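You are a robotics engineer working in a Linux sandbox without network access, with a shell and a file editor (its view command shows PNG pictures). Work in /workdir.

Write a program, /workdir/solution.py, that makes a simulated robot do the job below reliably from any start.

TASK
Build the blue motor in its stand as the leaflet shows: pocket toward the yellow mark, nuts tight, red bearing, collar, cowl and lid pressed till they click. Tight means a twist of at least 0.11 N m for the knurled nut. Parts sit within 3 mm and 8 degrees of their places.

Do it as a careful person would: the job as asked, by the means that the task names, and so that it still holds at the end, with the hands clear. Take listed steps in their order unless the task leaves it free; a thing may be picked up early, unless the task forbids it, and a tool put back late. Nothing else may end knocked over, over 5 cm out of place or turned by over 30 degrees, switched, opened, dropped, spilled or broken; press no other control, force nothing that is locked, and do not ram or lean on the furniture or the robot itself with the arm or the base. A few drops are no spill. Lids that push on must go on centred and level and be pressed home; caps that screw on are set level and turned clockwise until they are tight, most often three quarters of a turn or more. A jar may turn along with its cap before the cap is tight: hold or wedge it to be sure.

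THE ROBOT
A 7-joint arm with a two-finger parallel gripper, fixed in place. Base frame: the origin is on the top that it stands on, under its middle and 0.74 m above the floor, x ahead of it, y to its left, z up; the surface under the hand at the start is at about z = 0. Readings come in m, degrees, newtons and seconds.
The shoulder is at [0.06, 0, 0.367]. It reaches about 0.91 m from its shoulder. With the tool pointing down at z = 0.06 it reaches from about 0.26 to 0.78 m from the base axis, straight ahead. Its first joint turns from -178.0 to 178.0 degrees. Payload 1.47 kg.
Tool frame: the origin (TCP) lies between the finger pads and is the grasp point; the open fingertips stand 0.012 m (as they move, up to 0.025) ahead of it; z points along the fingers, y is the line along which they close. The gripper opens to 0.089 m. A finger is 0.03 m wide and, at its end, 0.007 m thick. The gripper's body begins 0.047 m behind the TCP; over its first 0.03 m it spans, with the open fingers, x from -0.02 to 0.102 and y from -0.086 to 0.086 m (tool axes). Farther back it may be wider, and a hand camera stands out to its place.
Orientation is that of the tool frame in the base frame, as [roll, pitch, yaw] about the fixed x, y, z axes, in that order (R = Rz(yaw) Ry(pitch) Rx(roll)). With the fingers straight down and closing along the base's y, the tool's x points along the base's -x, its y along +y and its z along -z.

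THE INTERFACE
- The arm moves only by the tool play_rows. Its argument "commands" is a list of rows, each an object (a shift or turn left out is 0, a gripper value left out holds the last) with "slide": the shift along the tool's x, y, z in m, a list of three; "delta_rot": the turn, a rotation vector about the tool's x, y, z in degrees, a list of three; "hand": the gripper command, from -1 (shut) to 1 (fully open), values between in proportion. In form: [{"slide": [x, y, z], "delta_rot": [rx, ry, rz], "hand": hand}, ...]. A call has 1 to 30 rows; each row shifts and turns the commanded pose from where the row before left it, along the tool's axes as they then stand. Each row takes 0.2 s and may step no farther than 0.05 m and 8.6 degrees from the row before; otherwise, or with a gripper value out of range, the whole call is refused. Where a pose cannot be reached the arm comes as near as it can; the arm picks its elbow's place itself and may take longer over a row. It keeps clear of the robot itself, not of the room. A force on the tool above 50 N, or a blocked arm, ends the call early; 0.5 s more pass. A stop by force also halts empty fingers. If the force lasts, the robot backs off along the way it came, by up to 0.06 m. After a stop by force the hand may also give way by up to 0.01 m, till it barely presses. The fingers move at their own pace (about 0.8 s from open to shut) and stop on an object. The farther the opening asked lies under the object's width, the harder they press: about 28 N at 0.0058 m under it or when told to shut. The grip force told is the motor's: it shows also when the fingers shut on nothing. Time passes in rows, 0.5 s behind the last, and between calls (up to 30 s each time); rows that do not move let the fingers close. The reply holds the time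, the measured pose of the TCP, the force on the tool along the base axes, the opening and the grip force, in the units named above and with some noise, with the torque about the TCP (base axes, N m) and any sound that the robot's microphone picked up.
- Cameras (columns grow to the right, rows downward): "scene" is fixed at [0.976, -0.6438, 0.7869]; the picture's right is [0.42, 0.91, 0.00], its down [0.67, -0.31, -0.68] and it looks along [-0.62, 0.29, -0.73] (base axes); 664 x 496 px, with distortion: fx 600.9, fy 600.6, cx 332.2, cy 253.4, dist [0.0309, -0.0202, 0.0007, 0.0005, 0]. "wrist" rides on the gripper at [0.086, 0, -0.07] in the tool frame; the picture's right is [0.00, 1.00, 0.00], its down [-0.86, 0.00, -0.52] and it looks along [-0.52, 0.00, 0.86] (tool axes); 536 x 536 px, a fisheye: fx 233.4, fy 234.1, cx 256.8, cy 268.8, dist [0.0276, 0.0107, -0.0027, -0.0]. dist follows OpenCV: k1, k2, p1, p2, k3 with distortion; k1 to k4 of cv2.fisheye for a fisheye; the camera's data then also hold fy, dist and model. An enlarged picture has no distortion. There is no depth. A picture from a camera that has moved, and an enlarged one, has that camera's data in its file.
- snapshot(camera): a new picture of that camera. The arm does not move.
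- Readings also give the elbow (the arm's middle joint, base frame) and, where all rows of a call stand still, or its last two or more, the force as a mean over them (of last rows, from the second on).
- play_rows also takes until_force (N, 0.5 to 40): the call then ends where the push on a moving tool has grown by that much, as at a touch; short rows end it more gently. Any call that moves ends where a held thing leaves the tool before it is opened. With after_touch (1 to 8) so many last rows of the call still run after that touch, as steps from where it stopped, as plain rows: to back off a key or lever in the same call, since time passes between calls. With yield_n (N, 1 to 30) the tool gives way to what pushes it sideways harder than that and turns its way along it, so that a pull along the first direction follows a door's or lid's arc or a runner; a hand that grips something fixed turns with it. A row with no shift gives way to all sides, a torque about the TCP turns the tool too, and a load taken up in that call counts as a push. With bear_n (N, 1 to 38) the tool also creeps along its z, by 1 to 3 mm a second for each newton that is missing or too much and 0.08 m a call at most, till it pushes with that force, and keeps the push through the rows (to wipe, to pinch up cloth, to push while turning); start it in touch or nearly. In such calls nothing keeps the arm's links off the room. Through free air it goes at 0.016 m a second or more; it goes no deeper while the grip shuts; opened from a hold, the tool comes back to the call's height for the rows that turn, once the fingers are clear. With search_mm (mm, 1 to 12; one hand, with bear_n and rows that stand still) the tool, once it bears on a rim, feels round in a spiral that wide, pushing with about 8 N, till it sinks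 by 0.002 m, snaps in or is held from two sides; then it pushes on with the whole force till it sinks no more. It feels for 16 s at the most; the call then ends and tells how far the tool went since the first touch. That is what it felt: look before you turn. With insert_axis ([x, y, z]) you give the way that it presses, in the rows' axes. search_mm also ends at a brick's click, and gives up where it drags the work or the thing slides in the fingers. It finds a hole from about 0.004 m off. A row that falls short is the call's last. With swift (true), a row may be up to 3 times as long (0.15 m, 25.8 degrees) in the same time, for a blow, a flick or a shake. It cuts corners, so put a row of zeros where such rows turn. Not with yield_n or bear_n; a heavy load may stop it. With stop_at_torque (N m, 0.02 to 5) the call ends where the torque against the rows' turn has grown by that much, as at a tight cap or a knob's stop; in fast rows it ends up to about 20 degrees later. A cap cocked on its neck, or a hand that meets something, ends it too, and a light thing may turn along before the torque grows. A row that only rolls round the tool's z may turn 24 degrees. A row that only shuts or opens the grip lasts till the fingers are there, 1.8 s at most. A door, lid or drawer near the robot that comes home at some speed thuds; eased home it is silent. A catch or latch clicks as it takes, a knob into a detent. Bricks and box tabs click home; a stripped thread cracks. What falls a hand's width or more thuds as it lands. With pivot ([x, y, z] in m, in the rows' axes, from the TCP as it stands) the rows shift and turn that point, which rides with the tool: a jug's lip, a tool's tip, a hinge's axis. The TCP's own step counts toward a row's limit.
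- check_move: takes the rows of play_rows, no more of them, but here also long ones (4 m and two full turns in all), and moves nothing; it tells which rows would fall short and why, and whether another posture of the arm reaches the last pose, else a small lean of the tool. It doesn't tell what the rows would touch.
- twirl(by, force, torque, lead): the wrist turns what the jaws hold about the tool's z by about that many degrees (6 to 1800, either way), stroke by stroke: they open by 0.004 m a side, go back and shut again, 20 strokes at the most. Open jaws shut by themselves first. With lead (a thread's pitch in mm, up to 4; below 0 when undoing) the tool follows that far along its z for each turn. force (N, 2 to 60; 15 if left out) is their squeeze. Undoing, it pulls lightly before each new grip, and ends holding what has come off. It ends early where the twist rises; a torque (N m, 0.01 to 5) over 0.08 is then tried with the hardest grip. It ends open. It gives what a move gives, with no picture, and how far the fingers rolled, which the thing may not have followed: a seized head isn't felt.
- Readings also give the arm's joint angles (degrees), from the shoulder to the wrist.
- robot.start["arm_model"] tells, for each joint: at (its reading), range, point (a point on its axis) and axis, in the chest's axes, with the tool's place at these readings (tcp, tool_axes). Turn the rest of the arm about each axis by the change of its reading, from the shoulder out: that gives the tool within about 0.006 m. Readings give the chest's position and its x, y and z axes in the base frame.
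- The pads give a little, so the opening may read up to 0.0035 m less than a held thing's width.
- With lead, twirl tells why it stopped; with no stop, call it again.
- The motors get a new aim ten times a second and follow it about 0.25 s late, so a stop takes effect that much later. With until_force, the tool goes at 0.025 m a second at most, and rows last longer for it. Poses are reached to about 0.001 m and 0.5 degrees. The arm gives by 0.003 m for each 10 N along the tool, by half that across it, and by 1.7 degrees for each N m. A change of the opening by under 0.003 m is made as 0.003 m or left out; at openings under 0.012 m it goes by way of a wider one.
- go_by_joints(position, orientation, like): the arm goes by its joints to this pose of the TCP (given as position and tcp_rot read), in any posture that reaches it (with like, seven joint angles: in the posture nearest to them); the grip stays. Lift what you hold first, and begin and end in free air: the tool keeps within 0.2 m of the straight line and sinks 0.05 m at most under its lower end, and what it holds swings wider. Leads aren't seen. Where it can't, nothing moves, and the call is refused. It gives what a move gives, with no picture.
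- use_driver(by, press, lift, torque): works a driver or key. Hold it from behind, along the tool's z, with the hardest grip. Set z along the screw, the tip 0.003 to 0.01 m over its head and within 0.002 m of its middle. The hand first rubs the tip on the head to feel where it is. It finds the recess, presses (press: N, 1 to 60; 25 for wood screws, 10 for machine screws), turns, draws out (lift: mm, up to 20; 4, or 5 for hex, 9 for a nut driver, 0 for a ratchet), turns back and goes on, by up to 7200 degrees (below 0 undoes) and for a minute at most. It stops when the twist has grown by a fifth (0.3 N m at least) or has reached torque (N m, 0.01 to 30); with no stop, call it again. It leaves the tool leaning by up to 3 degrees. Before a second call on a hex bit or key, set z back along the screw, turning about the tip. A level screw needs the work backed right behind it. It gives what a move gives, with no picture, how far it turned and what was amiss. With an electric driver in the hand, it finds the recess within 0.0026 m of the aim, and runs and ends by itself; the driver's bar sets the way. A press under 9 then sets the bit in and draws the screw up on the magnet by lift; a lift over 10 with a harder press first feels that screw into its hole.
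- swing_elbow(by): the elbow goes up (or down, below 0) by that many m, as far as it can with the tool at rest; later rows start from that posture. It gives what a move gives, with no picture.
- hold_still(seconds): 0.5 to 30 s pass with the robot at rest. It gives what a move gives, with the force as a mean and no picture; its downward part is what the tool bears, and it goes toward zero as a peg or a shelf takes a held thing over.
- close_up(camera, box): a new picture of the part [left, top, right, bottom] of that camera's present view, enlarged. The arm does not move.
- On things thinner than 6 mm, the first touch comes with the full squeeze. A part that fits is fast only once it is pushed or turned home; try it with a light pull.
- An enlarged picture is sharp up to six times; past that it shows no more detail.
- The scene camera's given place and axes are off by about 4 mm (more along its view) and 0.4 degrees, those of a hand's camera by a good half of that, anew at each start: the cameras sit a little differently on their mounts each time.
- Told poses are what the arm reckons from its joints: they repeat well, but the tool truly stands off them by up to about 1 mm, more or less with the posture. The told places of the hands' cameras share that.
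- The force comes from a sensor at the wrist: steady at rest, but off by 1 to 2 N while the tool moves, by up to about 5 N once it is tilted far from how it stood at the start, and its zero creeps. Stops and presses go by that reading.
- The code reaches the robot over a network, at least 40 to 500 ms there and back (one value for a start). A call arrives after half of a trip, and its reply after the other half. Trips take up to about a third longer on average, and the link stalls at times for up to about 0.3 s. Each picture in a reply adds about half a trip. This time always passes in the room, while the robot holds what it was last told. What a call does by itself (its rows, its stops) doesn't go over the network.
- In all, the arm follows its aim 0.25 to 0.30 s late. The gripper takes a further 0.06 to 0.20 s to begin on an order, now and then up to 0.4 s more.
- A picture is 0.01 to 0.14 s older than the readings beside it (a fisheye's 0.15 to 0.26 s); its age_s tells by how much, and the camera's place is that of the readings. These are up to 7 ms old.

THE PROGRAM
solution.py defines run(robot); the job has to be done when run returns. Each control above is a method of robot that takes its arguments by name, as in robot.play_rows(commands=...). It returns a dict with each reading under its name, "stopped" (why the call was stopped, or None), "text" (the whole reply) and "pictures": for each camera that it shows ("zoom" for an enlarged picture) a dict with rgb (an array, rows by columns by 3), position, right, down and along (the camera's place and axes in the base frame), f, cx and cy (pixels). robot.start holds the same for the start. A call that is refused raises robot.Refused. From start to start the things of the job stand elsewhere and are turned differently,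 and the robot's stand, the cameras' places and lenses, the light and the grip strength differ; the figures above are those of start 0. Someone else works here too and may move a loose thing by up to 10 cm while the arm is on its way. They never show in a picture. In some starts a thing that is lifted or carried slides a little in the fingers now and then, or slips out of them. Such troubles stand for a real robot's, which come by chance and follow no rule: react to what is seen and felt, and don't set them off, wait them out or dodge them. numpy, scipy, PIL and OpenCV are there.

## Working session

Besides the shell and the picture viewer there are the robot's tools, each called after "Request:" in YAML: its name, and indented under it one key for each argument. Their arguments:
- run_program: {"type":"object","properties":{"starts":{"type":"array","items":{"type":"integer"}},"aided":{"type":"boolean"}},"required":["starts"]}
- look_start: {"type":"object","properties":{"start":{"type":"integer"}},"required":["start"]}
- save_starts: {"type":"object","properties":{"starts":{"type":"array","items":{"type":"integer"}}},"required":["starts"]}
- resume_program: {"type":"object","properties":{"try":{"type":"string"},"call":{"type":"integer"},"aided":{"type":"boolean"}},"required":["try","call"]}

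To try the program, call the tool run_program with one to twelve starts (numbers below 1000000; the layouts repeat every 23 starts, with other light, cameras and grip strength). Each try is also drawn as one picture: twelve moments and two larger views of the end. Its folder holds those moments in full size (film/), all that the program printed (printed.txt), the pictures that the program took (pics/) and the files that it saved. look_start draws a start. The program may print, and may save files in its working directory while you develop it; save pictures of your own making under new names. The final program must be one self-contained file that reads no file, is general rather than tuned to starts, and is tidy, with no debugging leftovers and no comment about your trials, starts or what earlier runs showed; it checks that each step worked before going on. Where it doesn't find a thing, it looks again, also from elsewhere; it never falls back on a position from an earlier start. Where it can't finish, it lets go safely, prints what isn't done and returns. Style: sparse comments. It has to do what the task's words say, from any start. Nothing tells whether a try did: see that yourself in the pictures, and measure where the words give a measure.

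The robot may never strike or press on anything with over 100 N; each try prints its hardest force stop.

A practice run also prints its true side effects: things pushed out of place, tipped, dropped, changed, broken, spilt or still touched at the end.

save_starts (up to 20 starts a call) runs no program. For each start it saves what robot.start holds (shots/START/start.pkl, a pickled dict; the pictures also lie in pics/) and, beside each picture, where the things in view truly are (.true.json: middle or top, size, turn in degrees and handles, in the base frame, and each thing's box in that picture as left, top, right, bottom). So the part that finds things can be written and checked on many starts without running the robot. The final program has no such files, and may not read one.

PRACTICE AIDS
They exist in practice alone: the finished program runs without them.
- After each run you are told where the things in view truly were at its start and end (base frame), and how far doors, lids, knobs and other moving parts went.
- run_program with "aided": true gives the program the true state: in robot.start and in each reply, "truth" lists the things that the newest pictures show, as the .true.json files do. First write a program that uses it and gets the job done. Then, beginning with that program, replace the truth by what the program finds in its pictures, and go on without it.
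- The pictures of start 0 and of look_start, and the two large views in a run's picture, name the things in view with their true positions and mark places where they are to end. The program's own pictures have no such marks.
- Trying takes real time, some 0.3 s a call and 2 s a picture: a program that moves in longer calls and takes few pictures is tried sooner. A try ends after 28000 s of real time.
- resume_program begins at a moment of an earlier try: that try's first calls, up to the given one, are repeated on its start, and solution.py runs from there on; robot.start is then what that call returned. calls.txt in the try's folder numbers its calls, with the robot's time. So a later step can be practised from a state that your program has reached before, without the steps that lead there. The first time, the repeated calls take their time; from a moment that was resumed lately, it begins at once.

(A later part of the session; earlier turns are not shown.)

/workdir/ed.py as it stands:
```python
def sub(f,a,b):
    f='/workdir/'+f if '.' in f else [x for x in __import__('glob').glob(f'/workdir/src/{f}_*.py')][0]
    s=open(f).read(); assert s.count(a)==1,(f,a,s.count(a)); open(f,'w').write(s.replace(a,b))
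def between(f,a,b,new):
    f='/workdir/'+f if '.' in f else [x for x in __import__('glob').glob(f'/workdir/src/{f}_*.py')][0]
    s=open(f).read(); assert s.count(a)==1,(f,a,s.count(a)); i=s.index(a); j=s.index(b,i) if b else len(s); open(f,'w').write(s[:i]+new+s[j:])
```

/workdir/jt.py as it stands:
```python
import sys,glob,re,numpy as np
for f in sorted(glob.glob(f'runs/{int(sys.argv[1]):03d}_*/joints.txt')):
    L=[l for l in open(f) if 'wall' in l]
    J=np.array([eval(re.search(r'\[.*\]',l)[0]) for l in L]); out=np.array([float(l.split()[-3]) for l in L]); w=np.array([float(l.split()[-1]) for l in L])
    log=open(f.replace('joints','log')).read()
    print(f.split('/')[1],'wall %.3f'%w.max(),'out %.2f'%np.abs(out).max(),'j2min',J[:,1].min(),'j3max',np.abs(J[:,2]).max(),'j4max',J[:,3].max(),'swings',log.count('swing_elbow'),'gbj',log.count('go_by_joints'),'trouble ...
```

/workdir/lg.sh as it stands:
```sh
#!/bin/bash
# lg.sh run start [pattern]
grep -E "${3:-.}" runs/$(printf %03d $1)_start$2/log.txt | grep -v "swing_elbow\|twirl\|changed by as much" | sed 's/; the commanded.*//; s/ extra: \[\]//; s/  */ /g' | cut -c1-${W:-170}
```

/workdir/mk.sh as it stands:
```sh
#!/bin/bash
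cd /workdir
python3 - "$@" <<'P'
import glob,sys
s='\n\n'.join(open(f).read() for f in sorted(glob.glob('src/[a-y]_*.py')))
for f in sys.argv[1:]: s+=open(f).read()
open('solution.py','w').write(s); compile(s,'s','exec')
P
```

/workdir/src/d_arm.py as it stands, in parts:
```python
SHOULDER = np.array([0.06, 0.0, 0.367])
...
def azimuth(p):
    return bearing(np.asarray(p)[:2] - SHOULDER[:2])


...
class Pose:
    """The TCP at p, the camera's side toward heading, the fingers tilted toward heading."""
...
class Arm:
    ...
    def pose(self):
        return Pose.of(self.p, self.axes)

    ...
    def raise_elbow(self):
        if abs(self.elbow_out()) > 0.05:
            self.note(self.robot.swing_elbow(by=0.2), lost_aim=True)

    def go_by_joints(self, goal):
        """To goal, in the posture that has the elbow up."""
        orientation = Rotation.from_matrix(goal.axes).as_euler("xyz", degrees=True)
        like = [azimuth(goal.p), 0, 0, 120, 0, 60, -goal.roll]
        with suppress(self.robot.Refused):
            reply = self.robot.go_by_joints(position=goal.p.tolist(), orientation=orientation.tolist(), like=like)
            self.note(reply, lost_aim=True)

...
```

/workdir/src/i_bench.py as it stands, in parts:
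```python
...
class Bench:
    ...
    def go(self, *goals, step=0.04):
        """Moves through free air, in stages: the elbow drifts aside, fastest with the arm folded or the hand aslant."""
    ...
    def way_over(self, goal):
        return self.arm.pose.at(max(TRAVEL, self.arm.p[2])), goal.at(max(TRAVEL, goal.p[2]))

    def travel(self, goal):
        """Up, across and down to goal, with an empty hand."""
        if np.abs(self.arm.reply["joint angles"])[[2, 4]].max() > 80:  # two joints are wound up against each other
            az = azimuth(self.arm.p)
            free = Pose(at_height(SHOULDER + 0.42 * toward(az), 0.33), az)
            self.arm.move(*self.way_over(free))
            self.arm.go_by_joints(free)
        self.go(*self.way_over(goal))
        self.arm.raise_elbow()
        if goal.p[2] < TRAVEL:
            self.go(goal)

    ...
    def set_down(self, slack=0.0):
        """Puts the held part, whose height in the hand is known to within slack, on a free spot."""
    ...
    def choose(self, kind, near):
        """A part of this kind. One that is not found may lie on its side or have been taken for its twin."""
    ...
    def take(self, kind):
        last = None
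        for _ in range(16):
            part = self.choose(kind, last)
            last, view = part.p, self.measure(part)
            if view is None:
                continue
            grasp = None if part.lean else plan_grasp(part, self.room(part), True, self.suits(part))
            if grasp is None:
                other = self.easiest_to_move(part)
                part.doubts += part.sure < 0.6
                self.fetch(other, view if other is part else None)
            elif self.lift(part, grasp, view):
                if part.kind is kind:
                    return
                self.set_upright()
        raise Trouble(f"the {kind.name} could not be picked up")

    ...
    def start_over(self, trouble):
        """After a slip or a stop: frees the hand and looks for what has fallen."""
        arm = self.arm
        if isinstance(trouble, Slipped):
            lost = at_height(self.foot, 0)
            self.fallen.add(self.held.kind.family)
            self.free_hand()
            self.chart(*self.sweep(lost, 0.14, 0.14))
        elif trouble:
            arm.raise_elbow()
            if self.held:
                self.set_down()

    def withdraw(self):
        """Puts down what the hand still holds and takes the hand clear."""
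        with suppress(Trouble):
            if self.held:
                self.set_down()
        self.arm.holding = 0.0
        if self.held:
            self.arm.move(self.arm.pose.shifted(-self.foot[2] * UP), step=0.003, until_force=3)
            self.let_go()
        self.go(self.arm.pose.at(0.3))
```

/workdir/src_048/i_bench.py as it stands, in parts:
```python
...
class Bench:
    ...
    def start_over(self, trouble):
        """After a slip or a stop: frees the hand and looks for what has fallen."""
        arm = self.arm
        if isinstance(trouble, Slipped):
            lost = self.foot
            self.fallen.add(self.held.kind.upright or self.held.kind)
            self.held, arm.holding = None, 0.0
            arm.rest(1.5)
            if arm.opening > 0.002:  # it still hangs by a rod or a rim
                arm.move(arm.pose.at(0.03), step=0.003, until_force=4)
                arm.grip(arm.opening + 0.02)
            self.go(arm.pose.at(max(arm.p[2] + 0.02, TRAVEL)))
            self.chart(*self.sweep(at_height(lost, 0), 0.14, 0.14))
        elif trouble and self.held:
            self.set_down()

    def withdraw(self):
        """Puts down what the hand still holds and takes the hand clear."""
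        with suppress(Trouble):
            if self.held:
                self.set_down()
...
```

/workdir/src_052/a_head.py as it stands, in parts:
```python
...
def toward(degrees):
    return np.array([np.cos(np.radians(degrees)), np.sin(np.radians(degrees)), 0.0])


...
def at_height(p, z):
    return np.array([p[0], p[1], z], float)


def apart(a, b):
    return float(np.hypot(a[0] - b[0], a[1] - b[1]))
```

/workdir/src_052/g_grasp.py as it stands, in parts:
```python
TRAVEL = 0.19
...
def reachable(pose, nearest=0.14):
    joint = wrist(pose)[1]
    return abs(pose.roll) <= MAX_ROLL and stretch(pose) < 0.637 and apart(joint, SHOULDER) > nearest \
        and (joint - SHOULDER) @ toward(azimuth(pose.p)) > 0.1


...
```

Request:
run_program:
  starts: [600,601,602,604]
  aided: true

```text
start 600: the program ran to its end; ended at 653 s after 469 calls; force stops 0; side effects: none; picture: runs/054_start600/film.png
truly, at the start (base frame, m): drive end shield middle [0.271, -0.004, 0.04], turned -160.0 degrees; blue motor stator middle [0.427, 0.263, 0.025], turned -92.0 degrees; cage rotor middle [0.541, -0.052, 0.064], turned 136.0 degrees; bearing spacer middle [0.552, 0.05, 0.004], turned -159.0 degrees; green sealed bearing middle [0.795, 0.095, 0.004], turned 133.0 degrees; fan end shield middle [0.875, 0.134, 0.009], turned -105.0 degrees; cooling fan middle [0.809, -0.026, 0.006], turned 105.0 degrees; little yellow capacitor middle [0.429, 0.144, 0.022], turned 42.0 degrees; red sealed bearing middle [0.624, 0.238, 0.004], turned 63.0 degrees; knurled nut middle [0.272, 0.204, 0.007], turned -53.0 degrees; knurled nut middle [0.35, -0.049, 0.007], turned 79.0 degrees; knurled nut middle [0.712, -0.06, 0.007], turned -102.0 degrees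; knurled nut middle [0.461, 0.024, 0.007], turned 55.0 degrees; fan collar middle [0.789, 0.051, 0.004], turned 69.0 degrees; blue fan cowl middle [0.655, 0.021, 0.018], turned 153.0 degrees; pocket lid middle [0.292, 0.137, 0.009], turned -21.0 degrees
truly, at the end (base frame, m): drive end shield middle [0.271, -0.004, 0.04], turned -160.0 degrees; blue motor stator middle [0.427, 0.263, 0.025], turned -92.0 degrees; cage rotor middle [0.541, -0.052, 0.064], turned 136.0 degrees; bearing spacer middle [0.552, 0.05, 0.004], turned -159.0 degrees; green sealed bearing middle [0.795, 0.095, 0.004], turned 133.0 degrees; fan end shield middle [0.875, 0.134, 0.009], turned -105.0 degrees; cooling fan middle [0.415, -0.025, 0.006], turned 98.0 degrees; little yellow capacitor middle [0.429, 0.144, 0.022], turned 42.0 degrees; red sealed bearing middle [0.624, 0.238, 0.004], turned 63.0 degrees; knurled nut middle [0.272, 0.204, 0.007], turned -53.0 degrees; knurled nut middle [0.35, -0.049, 0.007], turned 79.0 degrees; knurled nut middle [0.712, -0.06, 0.007], turned -102.0 degrees; knurled nut middle [0.356, -0.01, 0.007], turned 69.0 degrees; fan collar middle [0.789, 0.051, 0.004], turned 69.0 degrees; blue fan cowl middle [0.655, 0.021, 0.018], turned 153.0 degrees; pocket lid middle [0.31, 0.124, 0.009], turned -18.0 degrees
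built 3 calls 469 real 338 cpu 72

start 601: the program ran to its end; ended at 1351 s after 958 calls; force stops 0; side effects: none; picture: runs/054_start601/film.png
truly, at the start (base frame, m): drive end shield middle [-0.007, -0.348, 0.04], turned -79.0 degrees; blue motor stator middle [0.091, -0.186, 0.025], turned 123.0 degrees; cage rotor middle [0.373, -0.364, 0.064], turned -163.0 degrees; bearing spacer middle [0.209, -0.302, 0.004], turned 49.0 degrees; green sealed bearing middle [0.228, -0.342, 0.004], turned 50.0 degrees; fan end shield middle [0.209, -0.636, 0.009], turned -132.0 degrees; cooling fan middle [0.237, -0.543, 0.006], turned 37.0 degrees; little yellow capacitor middle [0.167, -0.233, 0.022], turned 4.0 degrees; red sealed bearing middle [0.135, -0.556, 0.004], turned 114.0 degrees; knurled nut middle [0.019, -0.527, 0.007], turned -86.0 degrees; knurled nut middle [0.103, -0.514, 0.007], turned -41.0 degrees; knurled nut middle [0.452, -0.7, 0.007], turned 25.0 degrees; knurled nut middle [0.104, -0.596, 0.007], turned -151.0 degrees; fan collar middle [0.268, -0.323, 0.004], turned 144.0 degrees; blue fan cowl middle [0.408, -0.595, 0.018], turned 55.0 degrees; pocket lid middle [0.244, -0.255, 0.009], turned 65.0 degrees
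truly, at the end (base frame, m): drive end shield middle [-0.007, -0.348, 0.04], turned -79.0 degrees; blue motor stator middle [0.091, -0.186, 0.025], turned 123.0 degrees; cage rotor middle [0.373, -0.364, 0.064], turned -163.0 degrees; bearing spacer middle [0.209, -0.302, 0.004], turned 49.0 degrees; green sealed bearing middle [0.228, -0.342, 0.004], turned 50.0 degrees; fan end shield middle [0.209, -0.636, 0.009], turned -132.0 degrees; cooling fan middle [-0.085, -0.417, 0.006], turned -69.0 degrees; little yellow capacitor middle [0.167, -0.233, 0.022], turned 4.0 degrees; red sealed bearing middle [0.135, -0.556, 0.004], turned 114.0 degrees; knurled nut middle [0.019, -0.527, 0.007], turned -86.0 degrees; knurled nut middle [0.049, -0.54, 0.007], turned 165.0 degrees; knurled nut middle [0.452, -0.7, 0.007], turned 25.0 degrees; knurled nut middle [0.096, -0.598, 0.007], turned -151.0 degrees; fan collar middle [0.268, -0.323, 0.004], turned 144.0 degrees; blue fan cowl middle [0.408, -0.595, 0.018], turned 55.0 degrees; pocket lid middle [-0.128, -0.227, 0.009], turned -65.0 degrees
built 3 calls 958 real 1039 cpu 421

start 602: the program ran to its end; ended at 442 s after 298 calls; force stops 0; side effects: none; picture: runs/054_start602/film.png
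truly, at the start (base frame, m): drive end shield middle [0.422, 0.187, 0.04], turned 160.0 degrees; blue motor stator middle [0.183, 0.248, 0.025], turned 51.0 degrees; cage rotor middle [0.734, 0.526, 0.064], turned -83.0 degrees; bearing spacer middle [0.54, 0.534, 0.004], turned 85.0 degrees; green sealed bearing middle [0.269, 0.254, 0.004], turned -140.0 degrees; fan end shield middle [0.644, 0.469, 0.009], turned 179.0 degrees; cooling fan middle [0.314, 0.498, 0.006], turned 146.0 degrees; little yellow capacitor middle [0.278, 0.385, 0.022], turned 82.0 degrees; red sealed bearing middle [0.547, 0.248, 0.004], turned 107.0 degrees; knurled nut middle [0.205, 0.452, 0.007], turned 121.0 degrees; knurled nut middle [0.383, 0.081, 0.007], turned -142.0 degrees; knurled nut middle [0.497, 0.228, 0.007], turned 65.0 degrees; knurled nut middle [0.307, 0.224, 0.007], turned -168.0 degrees; fan collar middle [0.599, 0.577, 0.004], turned -119.0 degrees; blue fan cowl middle [0.471, 0.389, 0.018], turned 69.0 degrees; pocket lid middle [0.472, 0.281, 0.009], turned -168.0 degrees
truly, at the end (base frame, m): drive end shield middle [0.422, 0.187, 0.04], turned 160.0 degrees; blue motor stator middle [0.183, 0.248, 0.025], turned 51.0 degrees; cage rotor middle [0.734, 0.526, 0.064], turned -83.0 degrees; bearing spacer middle [0.54, 0.534, 0.004], turned 85.0 degrees; green sealed bearing middle [0.269, 0.254, 0.004], turned -140.0 degrees; fan end shield middle [0.644, 0.469, 0.009], turned 179.0 degrees; cooling fan middle [0.287, 0.462, 0.006], turned 152.0 degrees; little yellow capacitor middle [0.278, 0.385, 0.022], turned 82.0 degrees; red sealed bearing middle [0.547, 0.248, 0.004], turned 107.0 degrees; knurled nut middle [0.205, 0.452, 0.007], turned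 121.0 degrees; knurled nut middle [0.383, 0.081, 0.007], turned -142.0 degrees; knurled nut middle [0.497, 0.228, 0.007], turned 65.0 degrees; knurled nut middle [0.306, 0.165, 0.008], turned -173.0 degrees; fan collar middle [0.599, 0.577, 0.004], turned -119.0 degrees; blue fan cowl middle [0.471, 0.389, 0.018], turned 69.0 degrees; pocket lid middle [0.542, 0.314, 0.009], turned -159.0 degrees
built 3 calls 298 real 235 cpu 55

start 604: the program ran to its end; ended at 613 s after 407 calls; force stops 0; side effects: none; picture: runs/054_start604/film.png
truly, at the start (base frame, m): drive end shield middle [0.3, 0.063, 0.04], turned -145.0 degrees; blue motor stator middle [0.178, 0.053, 0.025], turned 42.0 degrees; cage rotor middle [0.197, 0.151, 0.064], turned -139.0 degrees; bearing spacer middle [0.286, 0.228, 0.004], turned -64.0 degrees; green sealed bearing middle [0.456, 0.128, 0.004], turned 6.0 degrees; fan end shield middle [0.595, 0.362, 0.009], turned -134.0 degrees; cooling fan middle [0.698, 0.424, 0.006], turned 107.0 degrees; little yellow capacitor middle [0.531, 0.423, 0.022], turned 87.0 degrees; red sealed bearing middle [0.257, 0.002, 0.004], turned 58.0 degrees; knurled nut middle [0.23, 0.094, 0.007], turned 23.0 degrees; knurled nut middle [0.283, -0.056, 0.007], turned 95.0 degrees; knurled nut middle [0.369, 0.032, 0.007], turned -48.0 degrees; knurled nut middle [0.301, 0.296, 0.007], turned -27.0 degrees; fan collar middle [0.507, 0.175, 0.004], turned 164.0 degrees; blue fan cowl middle [0.588, 0.51, 0.018], turned -49.0 degrees; pocket lid middle [0.382, -0.045, 0.009], turned -62.0 degrees
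truly, at the end (base frame, m): drive end shield middle [0.3, 0.063, 0.04], turned -145.0 degrees; blue motor stator middle [0.178, 0.053, 0.025], turned 42.0 degrees; cage rotor middle [0.197, 0.151, 0.064], turned -139.0 degrees; bearing spacer middle [0.286, 0.228, 0.004], turned -64.0 degrees; green sealed bearing middle [0.456, 0.128, 0.004], turned 6.0 degrees; fan end shield middle [0.595, 0.362, 0.009], turned -134.0 degrees; cooling fan middle [0.595, 0.162, 0.006], turned -108.0 degrees; little yellow capacitor middle [0.531, 0.423, 0.022], turned 87.0 degrees; red sealed bearing middle [0.257, 0.002, 0.004], turned 58.0 degrees; knurled nut middle [0.23, 0.094, 0.007], turned 23.0 degrees; knurled nut middle [0.283, -0.056, 0.007], turned 95.0 degrees; knurled nut middle [0.369, 0.032, 0.007], turned -48.0 degrees; knurled nut middle [0.293, 0.284, 0.008], turned -33.0 degrees; fan collar middle [0.507, 0.175, 0.004], turned 164.0 degrees; blue fan cowl middle [0.588, 0.51, 0.018], turned -49.0 degrees; pocket lid middle [0.424, -0.007, 0.009], turned -69.0 degrees
built 3 calls 407 real 310 cpu 55
```

```bash
cd /workdir && for s in 600 602 604; do echo == $s; W=150 ./lg.sh 54 $s "====|measure|lift|set_down|Error|Trouble|TROUBLE|in hand|leant|Blocked" | sed 's/extra.*//; s/ z\[.*\] tilt/ tilt/; s/knurled //; s/\[[^]]*\] cost/cost/; s/ w .*TRUE/ TRUE/; s/ w [0-9.]* \[.*//' | grep -v set_down | cut -c1-90| head -42; done; python3 jt.py 54 | cut -c1-100
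```

```text
== 600
[61] ==== flip lid
[67] measure lid [-258.4 11.6 0. ] 0.86 TRUE [-257.9 11.9 9. ] tilt0 yaw-21.0
[81] lift lid cost 1.5 tilt 60 roll -93
[107] lift lid cost 1.4 tilt 60 roll -89
[120] ==== right it lid
[128] measure lid UPTURNED [-240. -0.2 0. ] 1.00 TRUE [-239.8 -0.1 9. ] tilt180 yaw81.0
[146] lift lid cost 1.5 tilt 60 roll -93
[175] lift lid cost 1.4 tilt 60 roll -90
[196] measure lid [-241.7 1.3 0. ] 1.00 TRUE [-241.8 0.9 9. ] tilt0 yaw-18.0
[207] lift lid cost 0.0 tilt 0 roll 0
[209] in hand lid d [ 0.1 -0.3 0. ] q 0.94 [-241.3 0.6 -0. ] TRUE [-240.8 0.9 9. ] tilt0 y
[215] ==== flip fan
[222] measure fan [ 258.6 -150.6 0. ] 0.96 TRUE [ 259.3 -150.8 6. ] tilt0 yaw105.0
[235] lift fan cost 1.0 tilt 60 roll -61
[266] lift fan cost 2.0 tilt 60 roll -61
[281] ==== right it fan
[289] measure fan UPTURNED [-135.4 -148.6 0. ] 1.00 TRUE [ 259.3 -150.8 6. ] tilt0 yaw105.
[305] lift fan cost 1.0 tilt 60 roll -62
[332] lift fan cost 2.0 tilt 60 roll -60
[352] measure fan [-136.4 -150.8 0. ] 1.00 TRUE [-136.7 -151. 6. ] tilt0 yaw98.0
[364] lift fan cost 0.0 tilt 0 roll 0
[366] in hand fan d [ 0.1 -0.1 0. ] q 0.84 [-136.4 -150.6 0. ] TRUE [-136.7 -151. 6. ] til
[371] ==== flip nut
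[376] measure nut [ -88.8 -100.7 0. ] 1.00 TRUE [ -88.8 -101. 7. ] tilt0 yaw55.0
[394] lift nut cost 1.0 tilt 60 roll 62
[422] lift FAIL nut cost 1.0 tilt 60 roll 59 TRUE [ -88.8 -101. 7. ] tilt0 yaw55.0
[422] ==== right it nut
[429] measure MISS nut UPTURNED [ -88.8 -100.7 0. ] 0.00 TRUE [-128.8 -46. 7. ] tilt180 ya
[434] measure MISS nut LYING 68 [-135.3 -60.1 0. ] 0.00 TRUE [-128.8 -46. 7. ] tilt180 yaw
[439] measure nut UPTURNED [-129.4 -46.4 0. ] 0.96 TRUE [-128.8 -46. 7. ] tilt180 yaw-103.
[456] lift nut cost 2.5 tilt 52 roll 61
[463] * play_rows {} stopped in row 18: the held thing left the tool
== 602
[62] ==== flip lid
[67] measure lid [ 32.1 -109.1 0. ] 0.97 TRUE [ 32.5 -109.8 9. ] tilt0 yaw-168.0
[79] lift lid cost 2.0 tilt 60 roll 121
[89] lift FAIL lid cost 4.0 tilt -30 roll -61 TRUE [ 32.5 -109.8 9. ] tilt0 yaw-168.0
[89] ==== right it lid
[96] measure lid LYING 334 [ 137.6 -109.3 0. ] 1.00 TRUE [ 137.1 -108.3 15. ] tilt90 yaw-1
[110] lift lid cost 4.0 tilt 45 roll -64
[126] measure lid [ 103.2 -141.3 0. ] 1.00 TRUE [ 103.2 -140.8 9. ] tilt0 yaw-160.0
[139] lift lid cost 0.0 tilt 0 roll 0
[141] in hand lid d [ 0.1 0.2 -0. ] q 0.96 [ 103.2 -141.4 0. ] TRUE [ 103.2 -140.8 9. ] ti
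[146] ==== flip fan
[151] measure fan [ 74.5 155.2 0. ] 0.94 TRUE [ 74. 155.4 6. ] tilt0 yaw146.0
[163] lift fan cost 2.2 tilt 52 roll -30
[181] lift FAIL fan cost 4.4 tilt 45 roll -30 TRUE [ 74. 155.4 6. ] tilt0 yaw146.0
[181] ==== right it fan
[188] measure MISS fan LYING 38 [ 29.4 179.6 0. ] 0.00 TRUE [ 62. 175.9 6. ] tilt180 yaw10
[193] measure fan UPTURNED [ 61.6 176.1 0. ] 1.00 TRUE [ 62. 175.9 6. ] tilt180 yaw105.0
[202] lift fan cost 2.0 tilt 52 roll -30
[222] lift fan cost 4.3 tilt 45 roll -29
[240] measure fan [ 35. 149.6 0. ] 1.00 TRUE [ 34.4 149.7 6. ] tilt0 yaw152.0
[250] lift fan cost 0.0 tilt 0 roll 0
[252] in hand fan d [ 0.3 0.1 -0. ] q 0.87 [ 35.3 149. -0. ] TRUE [ 35.1 149. 6. ] tilt0 y
[257] ==== flip nut
[263] measure nut [-125. -33.4 0. ] 0.99 TRUE [-124.5 -33.5 7. ] tilt0 yaw-168.0
[274] lift nut cost 4.0 tilt -30 roll 60
[292] lift FAIL nut cost 3.4 tilt 52 roll -118 TRUE [-124.5 -33.5 7. ] tilt0 yaw-168.0
[292] ==== right it nut
 last, view = part.p, self.measure(part)
 File "solution.py", line 1216, in measure
 raise Blocked(f"the arm was stopped: {self.arm.stopped}")
<run_path>.Blocked: the arm was stopped: out of reach
== 604
[59] ==== flip lid
[65] measure lid [-161.8 -176.3 0. ] 0.97 TRUE [-161.5 -177. 9. ] tilt0 yaw-62.0
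[80] lift lid cost 1.0 tilt 60 roll 62
[110] lift lid cost 1.0 tilt 60 roll 60
[124] ==== right it lid
[132] measure lid UPTURNED [-132. -177.6 0. ] 1.00 TRUE [-131.8 -177. 9. ] tilt180 yaw-16.
[149] lift lid cost 1.0 tilt 60 roll 62
[176] lift lid cost 1.0 tilt 60 roll 60
[196] measure lid [-106. -181. 0.] 1.00 TRUE [-106.3 -181.2 9. ] tilt0 yaw-69.0
[208] lift lid cost 0.0 tilt 0 roll 0
[210] in hand lid d [-0.3 0.1 -0. ] q 0.95 [-105.7 -180.7 0. ] TRUE [-105.6 -180.5 9. ] ti
[215] ==== flip fan
[221] measure fan [393.3 -68.1 0. ] 0.96 TRUE [393.6 -68.5 6. ] tilt0 yaw107.0
[233] lift fan cost 0.5 tilt 60 roll 30
[254] lift fan cost 2.0 tilt 52 roll 30
[263] ==== right it fan
[269] measure fan UPTURNED [ 149.3 -120. 0. ] 1.00 TRUE [ 149.6 -120.3 6. ] tilt180 yaw-16
[280] lift fan cost 1.0 tilt 60 roll 61
[304] lift FAIL fan cost 1.0 tilt 60 roll 60 TRUE [ 149.6 -120.3 6. ] tilt180 yaw-169.0
[311] measure MISS fan LYING 83 [ 165. -105.1 0. ] 0.00 TRUE [ 127. -135.8 6. ] tilt180 ya
[316] measure fan UPTURNED [ 126.6 -135.7 0. ] 1.00 TRUE [ 127. -135.8 6. ] tilt180 yaw-16
[326] lift fan cost 1.8 tilt 60 roll -61
[344] lift fan cost 1.0 tilt 60 roll -59
[364] measure fan [ 136.7 -182. 0. ] 1.00 TRUE [ 136.9 -182.5 6. ] tilt0 yaw-108.0
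[373] lift fan cost 0.0 tilt 0 roll 0
[375] in hand fan d [0.4 0.2 0. ] q 0.83 [ 136.7 -182.1 0. ] TRUE [ 136.9 -182.5 6. ] tilt
[380] ==== flip nut
[387] measure nut [ 21.7 121.6 0. ] 1.00 TRUE [ 22.2 121.5 7. ] tilt0 yaw-27.0
[397] lift nut cost 3.0 tilt -30 roll 0
[399] * play_rows {} stopped in row 5: the held thing left the tool
 assert job.lift(part,g,v); job.set_upright()
054_start600 wall 0.116 out 0.24 j2min -52 j3max 159 j4max 173 swings 56 gbj 6 trouble 0 | 466 r 0.3
054_start601 wall 0.343 out 0.26 j2min -88 j3max 144 j4max 179 swings 51 gbj 3 trouble 0 | 722 r 0.3
054_start602 wall 0.161 out 0.22 j2min -51 j3max 55 j4max 174 swings 18 gbj 2 trouble 0 | 298 r 0.29
054_start604 wall 0.167 out 0.25 j2min -50 j3max 174 j4max 181 swings 39 gbj 4 trouble 0 | 68 r 0.30
```

```bash
cd /workdir && awk '$1>=284' runs/054_start602/joints.txt | cut -c1-100; W=200 ./lg.sh 54 602 "reach" | head -3; echo; grep go_by runs/054_start60[014]/log.txt | cut -d: -f2 | cut -d] -f1 | tr '\n' ' '; echo; awk '$1>=60 && $1<=112' runs/054_start604/joints.txt | cut -c1-90
```

```text
284 r 0.29 az 29 z 0.05 roll 68 tilt 60 [-35, 36, 26, 149, 65, 46, -175] out -0.18 wall -0.221
285 r 0.29 az 29 z 0.05 roll 69 tilt 60 [-35, 36, 26, 149, 65, 46, -175] out -0.18 wall -0.221
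286 r 0.29 az 30 z 0.04 roll 68 tilt 60 [-41, 41, 30, 148, 63, 40, -175] out -0.20 wall -0.242
287 r 0.29 az 30 z 0.03 roll 68 tilt 60 [-42, 45, 31, 147, 61, 38, -176] out -0.22 wall -0.254
288 r 0.29 az 30 z 0.03 roll 68 tilt 60 [-42, 45, 31, 147, 61, 38, -176] out -0.22 wall -0.254
289 r 0.29 az 30 z 0.05 roll 68 tilt 60 [-43, 40, 32, 149, 62, 40, -174] out -0.20 wall -0.238
290 r 0.29 az 30 z 0.05 roll 68 tilt 60 [-39, 38, 29, 149, 64, 43, -175] out -0.19 wall -0.231
291 r 0.29 az 30 z 0.06 roll 68 tilt 60 [-39, 37, 29, 150, 64, 44, -174] out -0.19 wall -0.225
293 r 0.29 az 30 z 0.16 roll 68 tilt 60 [-44, 8, 35, 158, 64, 61, -161] out -0.07 wall -0.101
294 r 0.29 az 30 z 0.19 roll 61 tilt 56 [-42, -10, 36, 164, 71, 68, -155] out 0.02 wall -0.008
295 r 0.29 az 30 z 0.19 roll 47 tilt 50 [-23, -24, 26, 173, 85, 58, -143] out 0.08 wall 0.063
296 r 0.29 az 30 z 0.19 roll 47 tilt 50 [-23, -24, 26, 173, 85, 58, -143] out 0.08 wall 0.063
297 r 0.29 az 30 z 0.24 roll 47 tilt 50 [-20, -41, 20, 174, 74, 66, -128] out 0.13 wall 0.132
298 r 0.29 az 30 z 0.30 roll 46 tilt 50 [-17, -51, 13, 171, 65, 72, -115] out 0.15 wall 0.161
[89] * check_move {} would fall short: row 9, 10, 11, 12 (row 9: the arm is stretched; short by 0.003 m and 16.0 degrees; another posture of the arm reaches the last pose)
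[292] * check_move {} would fall short: row 4, 5, 6, 7, 8, 9, 10, 11, 12, 13, 14, 15, 16 (row 4: the arm would meet the robot's body; short by 0.002 m and 11.0 degrees; another posture of the arm reac
[296] * play_rows {} out of reach, approached as far as the arm can: row 1 (row 1: the arm would meet the robot's body; short by 0.001 m and 8.0 degrees)

[2 [131 [199 [292 [347 [424 [2 [120 [931 [2 [94 [191 [306 
60 r 0.36 az 2 z 0.22 roll -47 tilt 0 [-2, -11, 3, 148, 1, 43, 46] out 0.00 wall 0.088
61 r 0.29 az -8 z 0.19 roll -60 tilt -0 [-9, -21, 1, 163, 1, 38, 59] out 0.00 wall 0.130
62 r 0.29 az -8 z 0.19 roll -60 tilt -0 [-9, -21, 1, 163, 1, 38, 59] out 0.00 wall 0.130
67 r 0.30 az -8 z 0.19 roll -38 tilt 10 [-9, -25, 4, 169, -11, 29, 51] out 0.00 wall 0.147
68 r 0.30 az -9 z 0.19 roll -17 tilt 21 [-12, -30, 3, 178, -22, 13, 37] out 0.01 wall 0.16
69 r 0.30 az -9 z 0.19 roll -2 tilt 28 [-14, -27, -10, 181, -45, -2, 32] out -0.00 wall 0.
70 r 0.31 az -9 z 0.19 roll 12 tilt 35 [-32, -15, -8, 181, -60, -24, 20] out 0.00 wall 0.1
71 r 0.31 az -10 z 0.19 roll 26 tilt 42 [-36, 1, -16, 176, -72, -41, 5] out -0.04 wall 0.0
72 r 0.31 az -10 z 0.19 roll 41 tilt 49 [-40, 16, -18, 165, -88, -54, 0] out -0.08 wall -0
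73 r 0.32 az -10 z 0.19 roll 55 tilt 56 [-42, 28, -16, 151, -101, -64, 0] out -0.11 wall -
74 r 0.32 az -10 z 0.19 roll 62 tilt 60 [-42, 34, -15, 144, -107, -69, 1] out -0.12 wall -
75 r 0.32 az -10 z 0.13 roll 62 tilt 60 [-44, 46, -13, 141, -102, -67, -9] out -0.15 wall 
76 r 0.32 az -10 z 0.07 roll 62 tilt 60 [-46, 58, -10, 135, -98, -66, -15] out -0.17 wall 
77 r 0.32 az -10 z 0.07 roll 62 tilt 60 [-46, 58, -10, 135, -98, -66, -15] out -0.17 wall 
78 r 0.32 az -10 z 0.03 roll 62 tilt 60 [-47, 67, -9, 129, -96, -66, -18] out -0.18 wall -
79 r 0.32 az -10 z 0.03 roll 62 tilt 60 [-47, 67, -9, 129, -96, -66, -18] out -0.18 wall -
80 r 0.32 az -10 z 0.03 roll 62 tilt 60 [-47, 67, -9, 129, -96, -66, -18] out -0.18 wall -
82 r 0.32 az -10 z 0.06 roll 62 tilt 52 [-43, 54, -11, 138, -94, -60, -16] out -0.16 wall 
83 r 0.32 az -9 z 0.06 roll 61 tilt 45 [-39, 48, -12, 142, -91, -53, -14] out -0.14 wall -
84 r 0.33 az -8 z 0.06 roll 60 tilt 30 [-29, 36, -13, 146, -89, -37, -3] out -0.09 wall -0
85 r 0.33 az -8 z 0.06 roll 60 tilt 23 [-24, 32, -14, 146, -94, -30, 8] out -0.07 wall -0.
86 r 0.34 az -5 z 0.06 roll 56 tilt -23 [45, 62, -54, 109, -140, -51, 101] out 0.18 wall 0
87 r 0.34 az -5 z 0.06 roll 56 tilt -22 [30, 51, -31, 106, -168, -44, 125] out 0.13 wall -
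88 r 0.34 az -4 z 0.04 roll 56 tilt -30 [38, 63, -39, 98, -162, -52, 124] out 0.16 wall 0.
89 r 0.34 az -4 z 0.03 roll 55 tilt -30 [41, 67, -44, 98, -153, -53, 118] out 0.18 wall 0.
90 r 0.34 az -4 z 0.03 roll 55 tilt -30 [41, 67, -44, 98, -153, -53, 118] out 0.18 wall 0.
91 r 0.34 az -4 z 0.07 roll 55 tilt -30 [43, 62, -48, 101, -155, -56, 117] out 0.18 wall 0
93 r 0.42 az -4 z 0.33 roll -0 tilt 0 [45, 40, -78, 94, -140, -79, 145] out 0.11 wall 0.02
94 r 0.42 az -4 z 0.33 roll 0 tilt 0 [-4, -9, 0, 127, 0, 63, 0] out 0.00 wall 0.079
95 r 0.38 az -6 z 0.27 roll 27 tilt 27 [7, -28, -18, 162, 15, 22, -44] out -0.04 wall 0.12
96 r 0.38 az -6 z 0.27 roll 27 tilt 27 [7, -28, -18, 162, 15, 22, -44] out -0.04 wall 0.12
97 r 0.36 az -7 z 0.24 roll 38 tilt 39 [25, -35, -45, 169, 25, 12, -74] out -0.10 wall 0.0
98 r 0.36 az -7 z 0.24 roll 38 tilt 38 [-6, -25, -9, 165, 64, 26, -101] out -0.01 wall 0.1
99 r 0.34 az -8 z 0.22 roll 49 tilt 49 [-4, -19, -25, 164, 74, 39, -133] out -0.03 wall 0.
100 r 0.33 az -9 z 0.19 roll 60 tilt 60 [-6, -1, -37, 158, 74, 64, -155] out -0.03 wall 0.
101 r 0.33 az -9 z 0.12 roll 60 tilt 60 [-8, 20, -34, 153, 86, 71, -170] out -0.03 wall -0
102 r 0.33 az -9 z 0.12 roll 60 tilt 60 [-30, 17, -11, 154, 83, 64, -169] out -0.06 wall -
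103 r 0.33 az -9 z 0.09 roll 60 tilt 60 [-33, 26, -8, 150, 86, 64, -175] out -0.08 wall -0
104 r 0.33 az -9 z 0.09 roll 60 tilt 60 [-33, 26, -8, 150, 86, 64, -175] out -0.08 wall -0
105 r 0.33 az -9 z 0.09 roll 60 tilt 60 [-33, 25, -8, 150, 86, 64, -175] out -0.08 wall -0
106 r 0.33 az -9 z 0.09 roll 60 tilt 60 [-33, 25, -8, 150, 86, 64, -175] out -0.08 wall -0
107 r 0.32 az -9 z 0.09 roll 60 tilt 60 [-33, 25, -8, 150, 86, 64, -175] out -0.08 wall -0
108 r 0.33 az -9 z 0.03 roll 60 tilt 60 [-90, 53, 42, 146, 66, 27, -175] out -0.25 wall -0
109 r 0.33 az -9 z 0.03 roll 60 tilt 60 [-90, 53, 42, 146, 66, 27, -175] out -0.25 wall -0
110 r 0.33 az -9 z 0.03 roll 60 tilt 60 [-90, 53, 42, 146, 66, 27, -175] out -0.25 wall -0
112 r 0.33 az -9 z 0.06 roll 60 tilt 60 [-92, 46, 45, 149, 68, 29, -172] out -0.23 wall -0
```

```bash
cd /workdir && python3 - <<'P'
import glob,re
rows=[]
for f in sorted(glob.glob('runs/05[12]_start*/joints.txt')):
    J={int(l.split()[0]):l for l in open(f)}
    for l in open(f.replace('joints','log')):
        m=re.match(r'\[(\d+)\] lift ([a-z ]+) \[.*tilt (-?\d+) roll (-?\d+)',l)
        if m and abs(int(m[3]))>25 and int(m[1]) in J:
            rows.append((float(J[int(m[1])].split()[2]),int(m[3]),int(m[4]),m[2][:5],f[5:17]))
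for r in sorted(rows)[:22]: print(r)
print(len(rows))
P
```

```text
(0.14, -30, 0, 'capac', '052_start520')
(0.3, -30, 9, 'knurl', '052_start517')
(0.31, -30, 41, 'capac', '052_start517')
(0.33, 60, 62, 'knurl', '052_start516')
(0.34, -30, -121, 'knurl', '052_start517')
(0.37, 60, 61, 'knurl', '052_start516')
(0.38, -30, -49, 'knurl', '052_start516')
(0.39, 60, 62, 'knurl', '052_start517')
(0.4, 45, 30, 'rotor', '052_start517')
(0.5, -30, -25, 'knurl', '052_start517')
(0.5, 60, -61, 'knurl', '052_start524')
(0.51, 60, -60, 'knurl', '052_start524')
(0.57, -30, 2, 'knurl', '052_start518')
(0.57, 60, 67, 'knurl', '052_start518')
(0.59, -30, -40, 'knurl', '052_start517')
(0.6, 45, -106, 'knurl', '052_start517')
(0.61, 60, 91, 'knurl', '052_start517')
(0.61, 60, 91, 'knurl', '052_start518')
(0.61, 60, 92, 'knurl', '052_start518')
(0.63, 60, 61, 'knurl', '052_start518')
(0.65, -30, 92, 'knurl', '052_start523')
(0.72, 45, -42, 'rotor', '051_start502')
38
```

```bash
cd /workdir && PYTHONPATH=. python3 - <<'P'
from ed import *
between('i','    def travel(self, goal):','        self.go(*self.way_over(goal))','''    def untangle(self):
        """Takes the arm back to its plain posture."""
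        az = azimuth(self.arm.p)
        free = Pose(at_height(SHOULDER + 0.42 * toward(az), 0.33), az)
        with suppress(Blocked):
            self.go(*self.way_over(free))
        if self.arm.p[2] > TRAVEL - 0.01:
            self.arm.go_by_joints(free)

    def travel(self, goal):
        """Up, across and down to goal, with an empty hand."""
        if np.abs(self.arm.reply["joint angles"])[[2, 4]].max() > 80:
            self.untangle()
''')
between('i','        elif trouble:\n            arm.raise_elbow()','    def withdraw','''        elif trouble and self.held:
            self.arm.raise_elbow()
            self.set_down()
        elif trouble:
            self.untangle()

''')
sub('i','''looks for what has fallen."""
        arm = self.arm
''','''looks for what has fallen."""
''')
sub('g','''        and (joint - SHOULDER) @ toward(azimuth(pose.p)) > 0.1
''','''        and (joint - SHOULDER) @ toward(azimuth(pose.p)) > 0.1 and (pose.tilt < 35 or apart(pose.p, SHOULDER) > 0.4)
''')
P
W=170 ./lg.sh 52 517 "capac" | head -24 | sed 's/extra.*//'
```

```text
[63] survey [549.5 25.2 0. ] 0.0 mount [-0. -2. -2.8 1.9 -1. 0.1] [-0.8 0.7 0. 1.5 -0.2 0. ] gain [0.98, 0.93, 0.93] colla:0.99 red b:0.96 knurl:0.95 knurl:0.93 drive:0.8
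[119] measure capacitor [-43.8 -78.1 0. ] 0.96 TRUE [-43.5 -78.2 22. ] z[0.0, 0.044] tilt0 yaw-62.0
[131] lift capacitor [-43.8 -78. 0. ] cost 0.5 tilt 0 roll 30 w 21.9 [-0.7 0. 57.3] 
[684] measure knurled nut [-119.5 -69.2 0. ] 1.00 TRUE [-118.5 -69.2 7. ] z[0.0, 0.014] tilt0 yaw36.0 
[717] measure knurled nut UPTURNED [-90. -40.3 0. ] 1.00 TRUE [-89.5 -40.2 7. ] z[0.0, 0.014] tilt180 yaw-66.0 
[746] measure knurled nut LYING 247 [ 107.1 -106.1 0. ] 1.00 TRUE [ 107.5 -106.2 8. ] z[-0.002, 0.018] tilt90 yaw157.0 
[770] measure knurled nut LYING 70 [-150.7 44. 0. ] 1.00 TRUE [-149.5 44.8 8. ] z[-0.003, 0.019] tilt90 yaw-21.0 
[798] measure knurled nut [-131.9 71.5 0. ] 1.00 TRUE [-131.5 71.8 7. ] z[0.0, 0.014] tilt0 yaw74.0 
[876] measure knurled nut [ 90.1 133.6 0. ] 1.00 TRUE [ 90.5 133.8 7. ] z[0.0, 0.014] tilt0 yaw130.0 
[941] measure MISS knurled nut [ 89.6 -134.4 0. ] 0.00 TRUE [ 101.5 -134.2 8. ] z[-0.002, 0.018] tilt90 yaw42.0 
[946] measure knurled nut LYING 131 [ 100.8 -134.4 0. ] 0.87 TRUE [ 101.5 -134.2 8. ] z[-0.002, 0.018] tilt90 yaw42.0 
[963] measure knurled nut LYING 129 [ 91.8 -134.5 0. ] 1.00 TRUE [ 92.5 -135.2 8. ] z[-0.003, 0.019] tilt90 yaw40.0 
[983] measure knurled nut [ -47.4 -181.3 0. ] 1.00 TRUE [ -46.5 -182.2 7. ] z[0.0, 0.014] tilt0 yaw87.0 
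[1049] measure knurled nut [-233.7 -62.3 0. ] 0.98 TRUE [-232.5 -63.2 7. ] z[0.0, 0.014] tilt0 yaw-175.0 
[1085] measure knurled nut LYING 181 [-194.1 -68.6 0. ] 0.87 TRUE [-193.5 -68.2 8. ] z[-0.001, 0.017] tilt90 yaw-90.0 
[1109] measure MISS knurled nut [ -15.3 -119.7 0. ] 0.00 TRUE [ -4.5 -130.2 8. ] z[-0.003, 0.019] tilt90 yaw-127.0 
[1116] measure knurled nut LYING 143 [ -5.3 -130.1 0. ] 0.84 TRUE [ -4.5 -130.2 8. ] z[-0.003, 0.019] tilt90 yaw-127.0 
[1139] measure knurled nut [ -45.1 -148.9 0. ] 1.00 TRUE [ -44.5 -149.2 7. ] z[0.0, 0.014] tilt0 yaw-168.0 
[1202] measure fan [ 207.5 -160.8 0. ] 0.95 TRUE [ 207.5 -161.3 6. ] z[0.0, 0.012] tilt0 yaw-31.0 
[1221] measure fan [ 150.1 -165. 0. ] 1.00 TRUE [ 150.5 -165.2 6. ] z[0.0, 0.012] tilt0 yaw-33.0 
[1251] measure fan [136.6 -98.9 0. ] 0.96 TRUE [136.5 -99.2 6. ] z[0.0, 0.012] tilt0 yaw-33.0 
[1278] measure collar [-167.2 -150.8 0. ] 1.00 TRUE [-166.5 -151.2 4. ] z[0.0, 0.008] tilt0 yaw-169.0 
[1304] measure collar [-141.1 -138.9 0. ] 1.00 TRUE [-140.5 -139.2 4. ] z[0.0, 0.008] tilt180 yaw-19.0 
[1347] measure cowl [ 344.9 -123.1 0. ] 0.99 TRUE [ 345.5 -123.3 18. ] z[0.0, 0.036] tilt0 yaw104.0 
```

```bash
cd /workdir && grep -E "\] (measure|lift)( MISS| FAIL)? capac" runs/052_start517/log.txt | sed 's/extra.*//; s/  */ /g' | cut -c1-150 | tail -n +3 | head -22
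```

```text
[1414] measure MISS capacitor [-134.8 -14.6 0. ] 0.00 TRUE [-116.5 -1.2 11. ] z[0.0, 0.022] tilt90 yaw-52.0 
[1419] measure MISS capacitor [-108.6 -1.8 0. ] 0.00 TRUE [-116.5 -1.2 11. ] z[0.0, 0.022] tilt90 yaw-52.0 
[1424] measure capacitor [-109.3 6.7 0. ] 0.35 TRUE [-116.5 -1.2 11. ] z[0.0, 0.022] tilt90 yaw-52.0 
[1434] lift FAIL capacitor [-109.4 6.9 0. ] cost 0.7 tilt 0 roll 40 w 34.8 None 2TRUE [-116.5 -1.2 11. ] z[0.0, 0.022] tilt90 yaw-52.0
[1518] measure MISS capacitor [-109.4 6.9 0. ] 0.31 TRUE [-116.5 -1.2 11. ] z[0.0, 0.022] tilt90 yaw-52.0 
[1601] measure capacitor [-107.4 4.2 0. ] 0.33 TRUE [-116.5 -1.2 11. ] z[0.0, 0.022] tilt90 yaw-52.0 
[1608] lift FAIL capacitor [-107.4 4.2 0. ] cost 1.0 tilt 0 roll -60 w 34.8 None 2TRUE [-116.5 -1.2 11. ] z[0.0, 0.022] tilt90 yaw-52.0
[1691] measure MISS capacitor [-107.4 4.2 0. ] 0.34 TRUE [-116.5 -1.2 11. ] z[0.0, 0.022] tilt90 yaw-52.0 
[1703] measure capacitor [-122.3 -8.3 0. ] 0.31 TRUE [-116.5 -1.2 11. ] z[0.0, 0.022] tilt90 yaw-52.0 
[1709] lift FAIL capacitor [-122.3 -8.3 0. ] cost 0.7 tilt 0 roll -40 w 34.8 None 2TRUE [-116.5 -1.2 11. ] z[0.0, 0.022] tilt90 yaw-52.0
[1735] measure MISS capacitor [-112.7 -2. 0. ] 0.00 TRUE [-116.5 -1.2 11. ] z[0.0, 0.022] tilt90 yaw-52.0 
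[1740] measure capacitor [-107.6 4. 0. ] 0.36 TRUE [-116.5 -1.2 11. ] z[0.0, 0.022] tilt90 yaw-52.0 
[1750] lift FAIL capacitor [-107.5 4. 0. ] cost 0.7 tilt 0 roll 40 w 34.8 None 2TRUE [-116.5 -1.2 11. ] z[0.0, 0.022] tilt90 yaw-52.0
[1833] measure MISS capacitor [-107.5 4. 0. ] 0.00 TRUE [-116.5 -1.2 11. ] z[0.0, 0.022] tilt90 yaw-52.0 
[1922] measure capacitor LYING 218 [-116.3 -0.7 0. ] 0.84 TRUE [-116.5 -1.2 11. ] z[0.0, 0.022] tilt90 yaw-52.0 
[1929] lift capacitor [-116.3 -0.7 0. ] cost 0.8 tilt 0 roll 34 w 21.6 [-0.7 0. 26.3] 
[1953] measure capacitor LYING 226 [-183.7 -3.4 0. ] 0.80 TRUE [-183.5 -4.2 11. ] z[-0.004, 0.026] tilt90 yaw136.0 
[1961] lift capacitor [-183.7 -3.4 0. ] cost 3.7 tilt -30 roll 41 w 21.6 [ 7.4 0. 30.7] 
[1980] measure capacitor [-122.1 -0.3 0. ] 1.00 TRUE [-120.5 -0.2 22. ] z[0.0, 0.044] tilt0 yaw172.0 
[1991] lift capacitor [-122.2 -0.2 0. ] cost 0.7 tilt 0 roll -40 w 21.9 [ 0.2 -0. 57.3] 
```

```bash
cd /workdir && PYTHONPATH=. python3 - <<'P'
from ed import *
sub('i','''        for _ in range(16):
            part = self.choose(kind, last)
''','''        for attempt in range(16):
            if attempt == 4:
                self.fallen.add(kind)
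            part = self.choose(kind, last)
''')
P
./mk.sh trace.py
```

```text
(no output)
```

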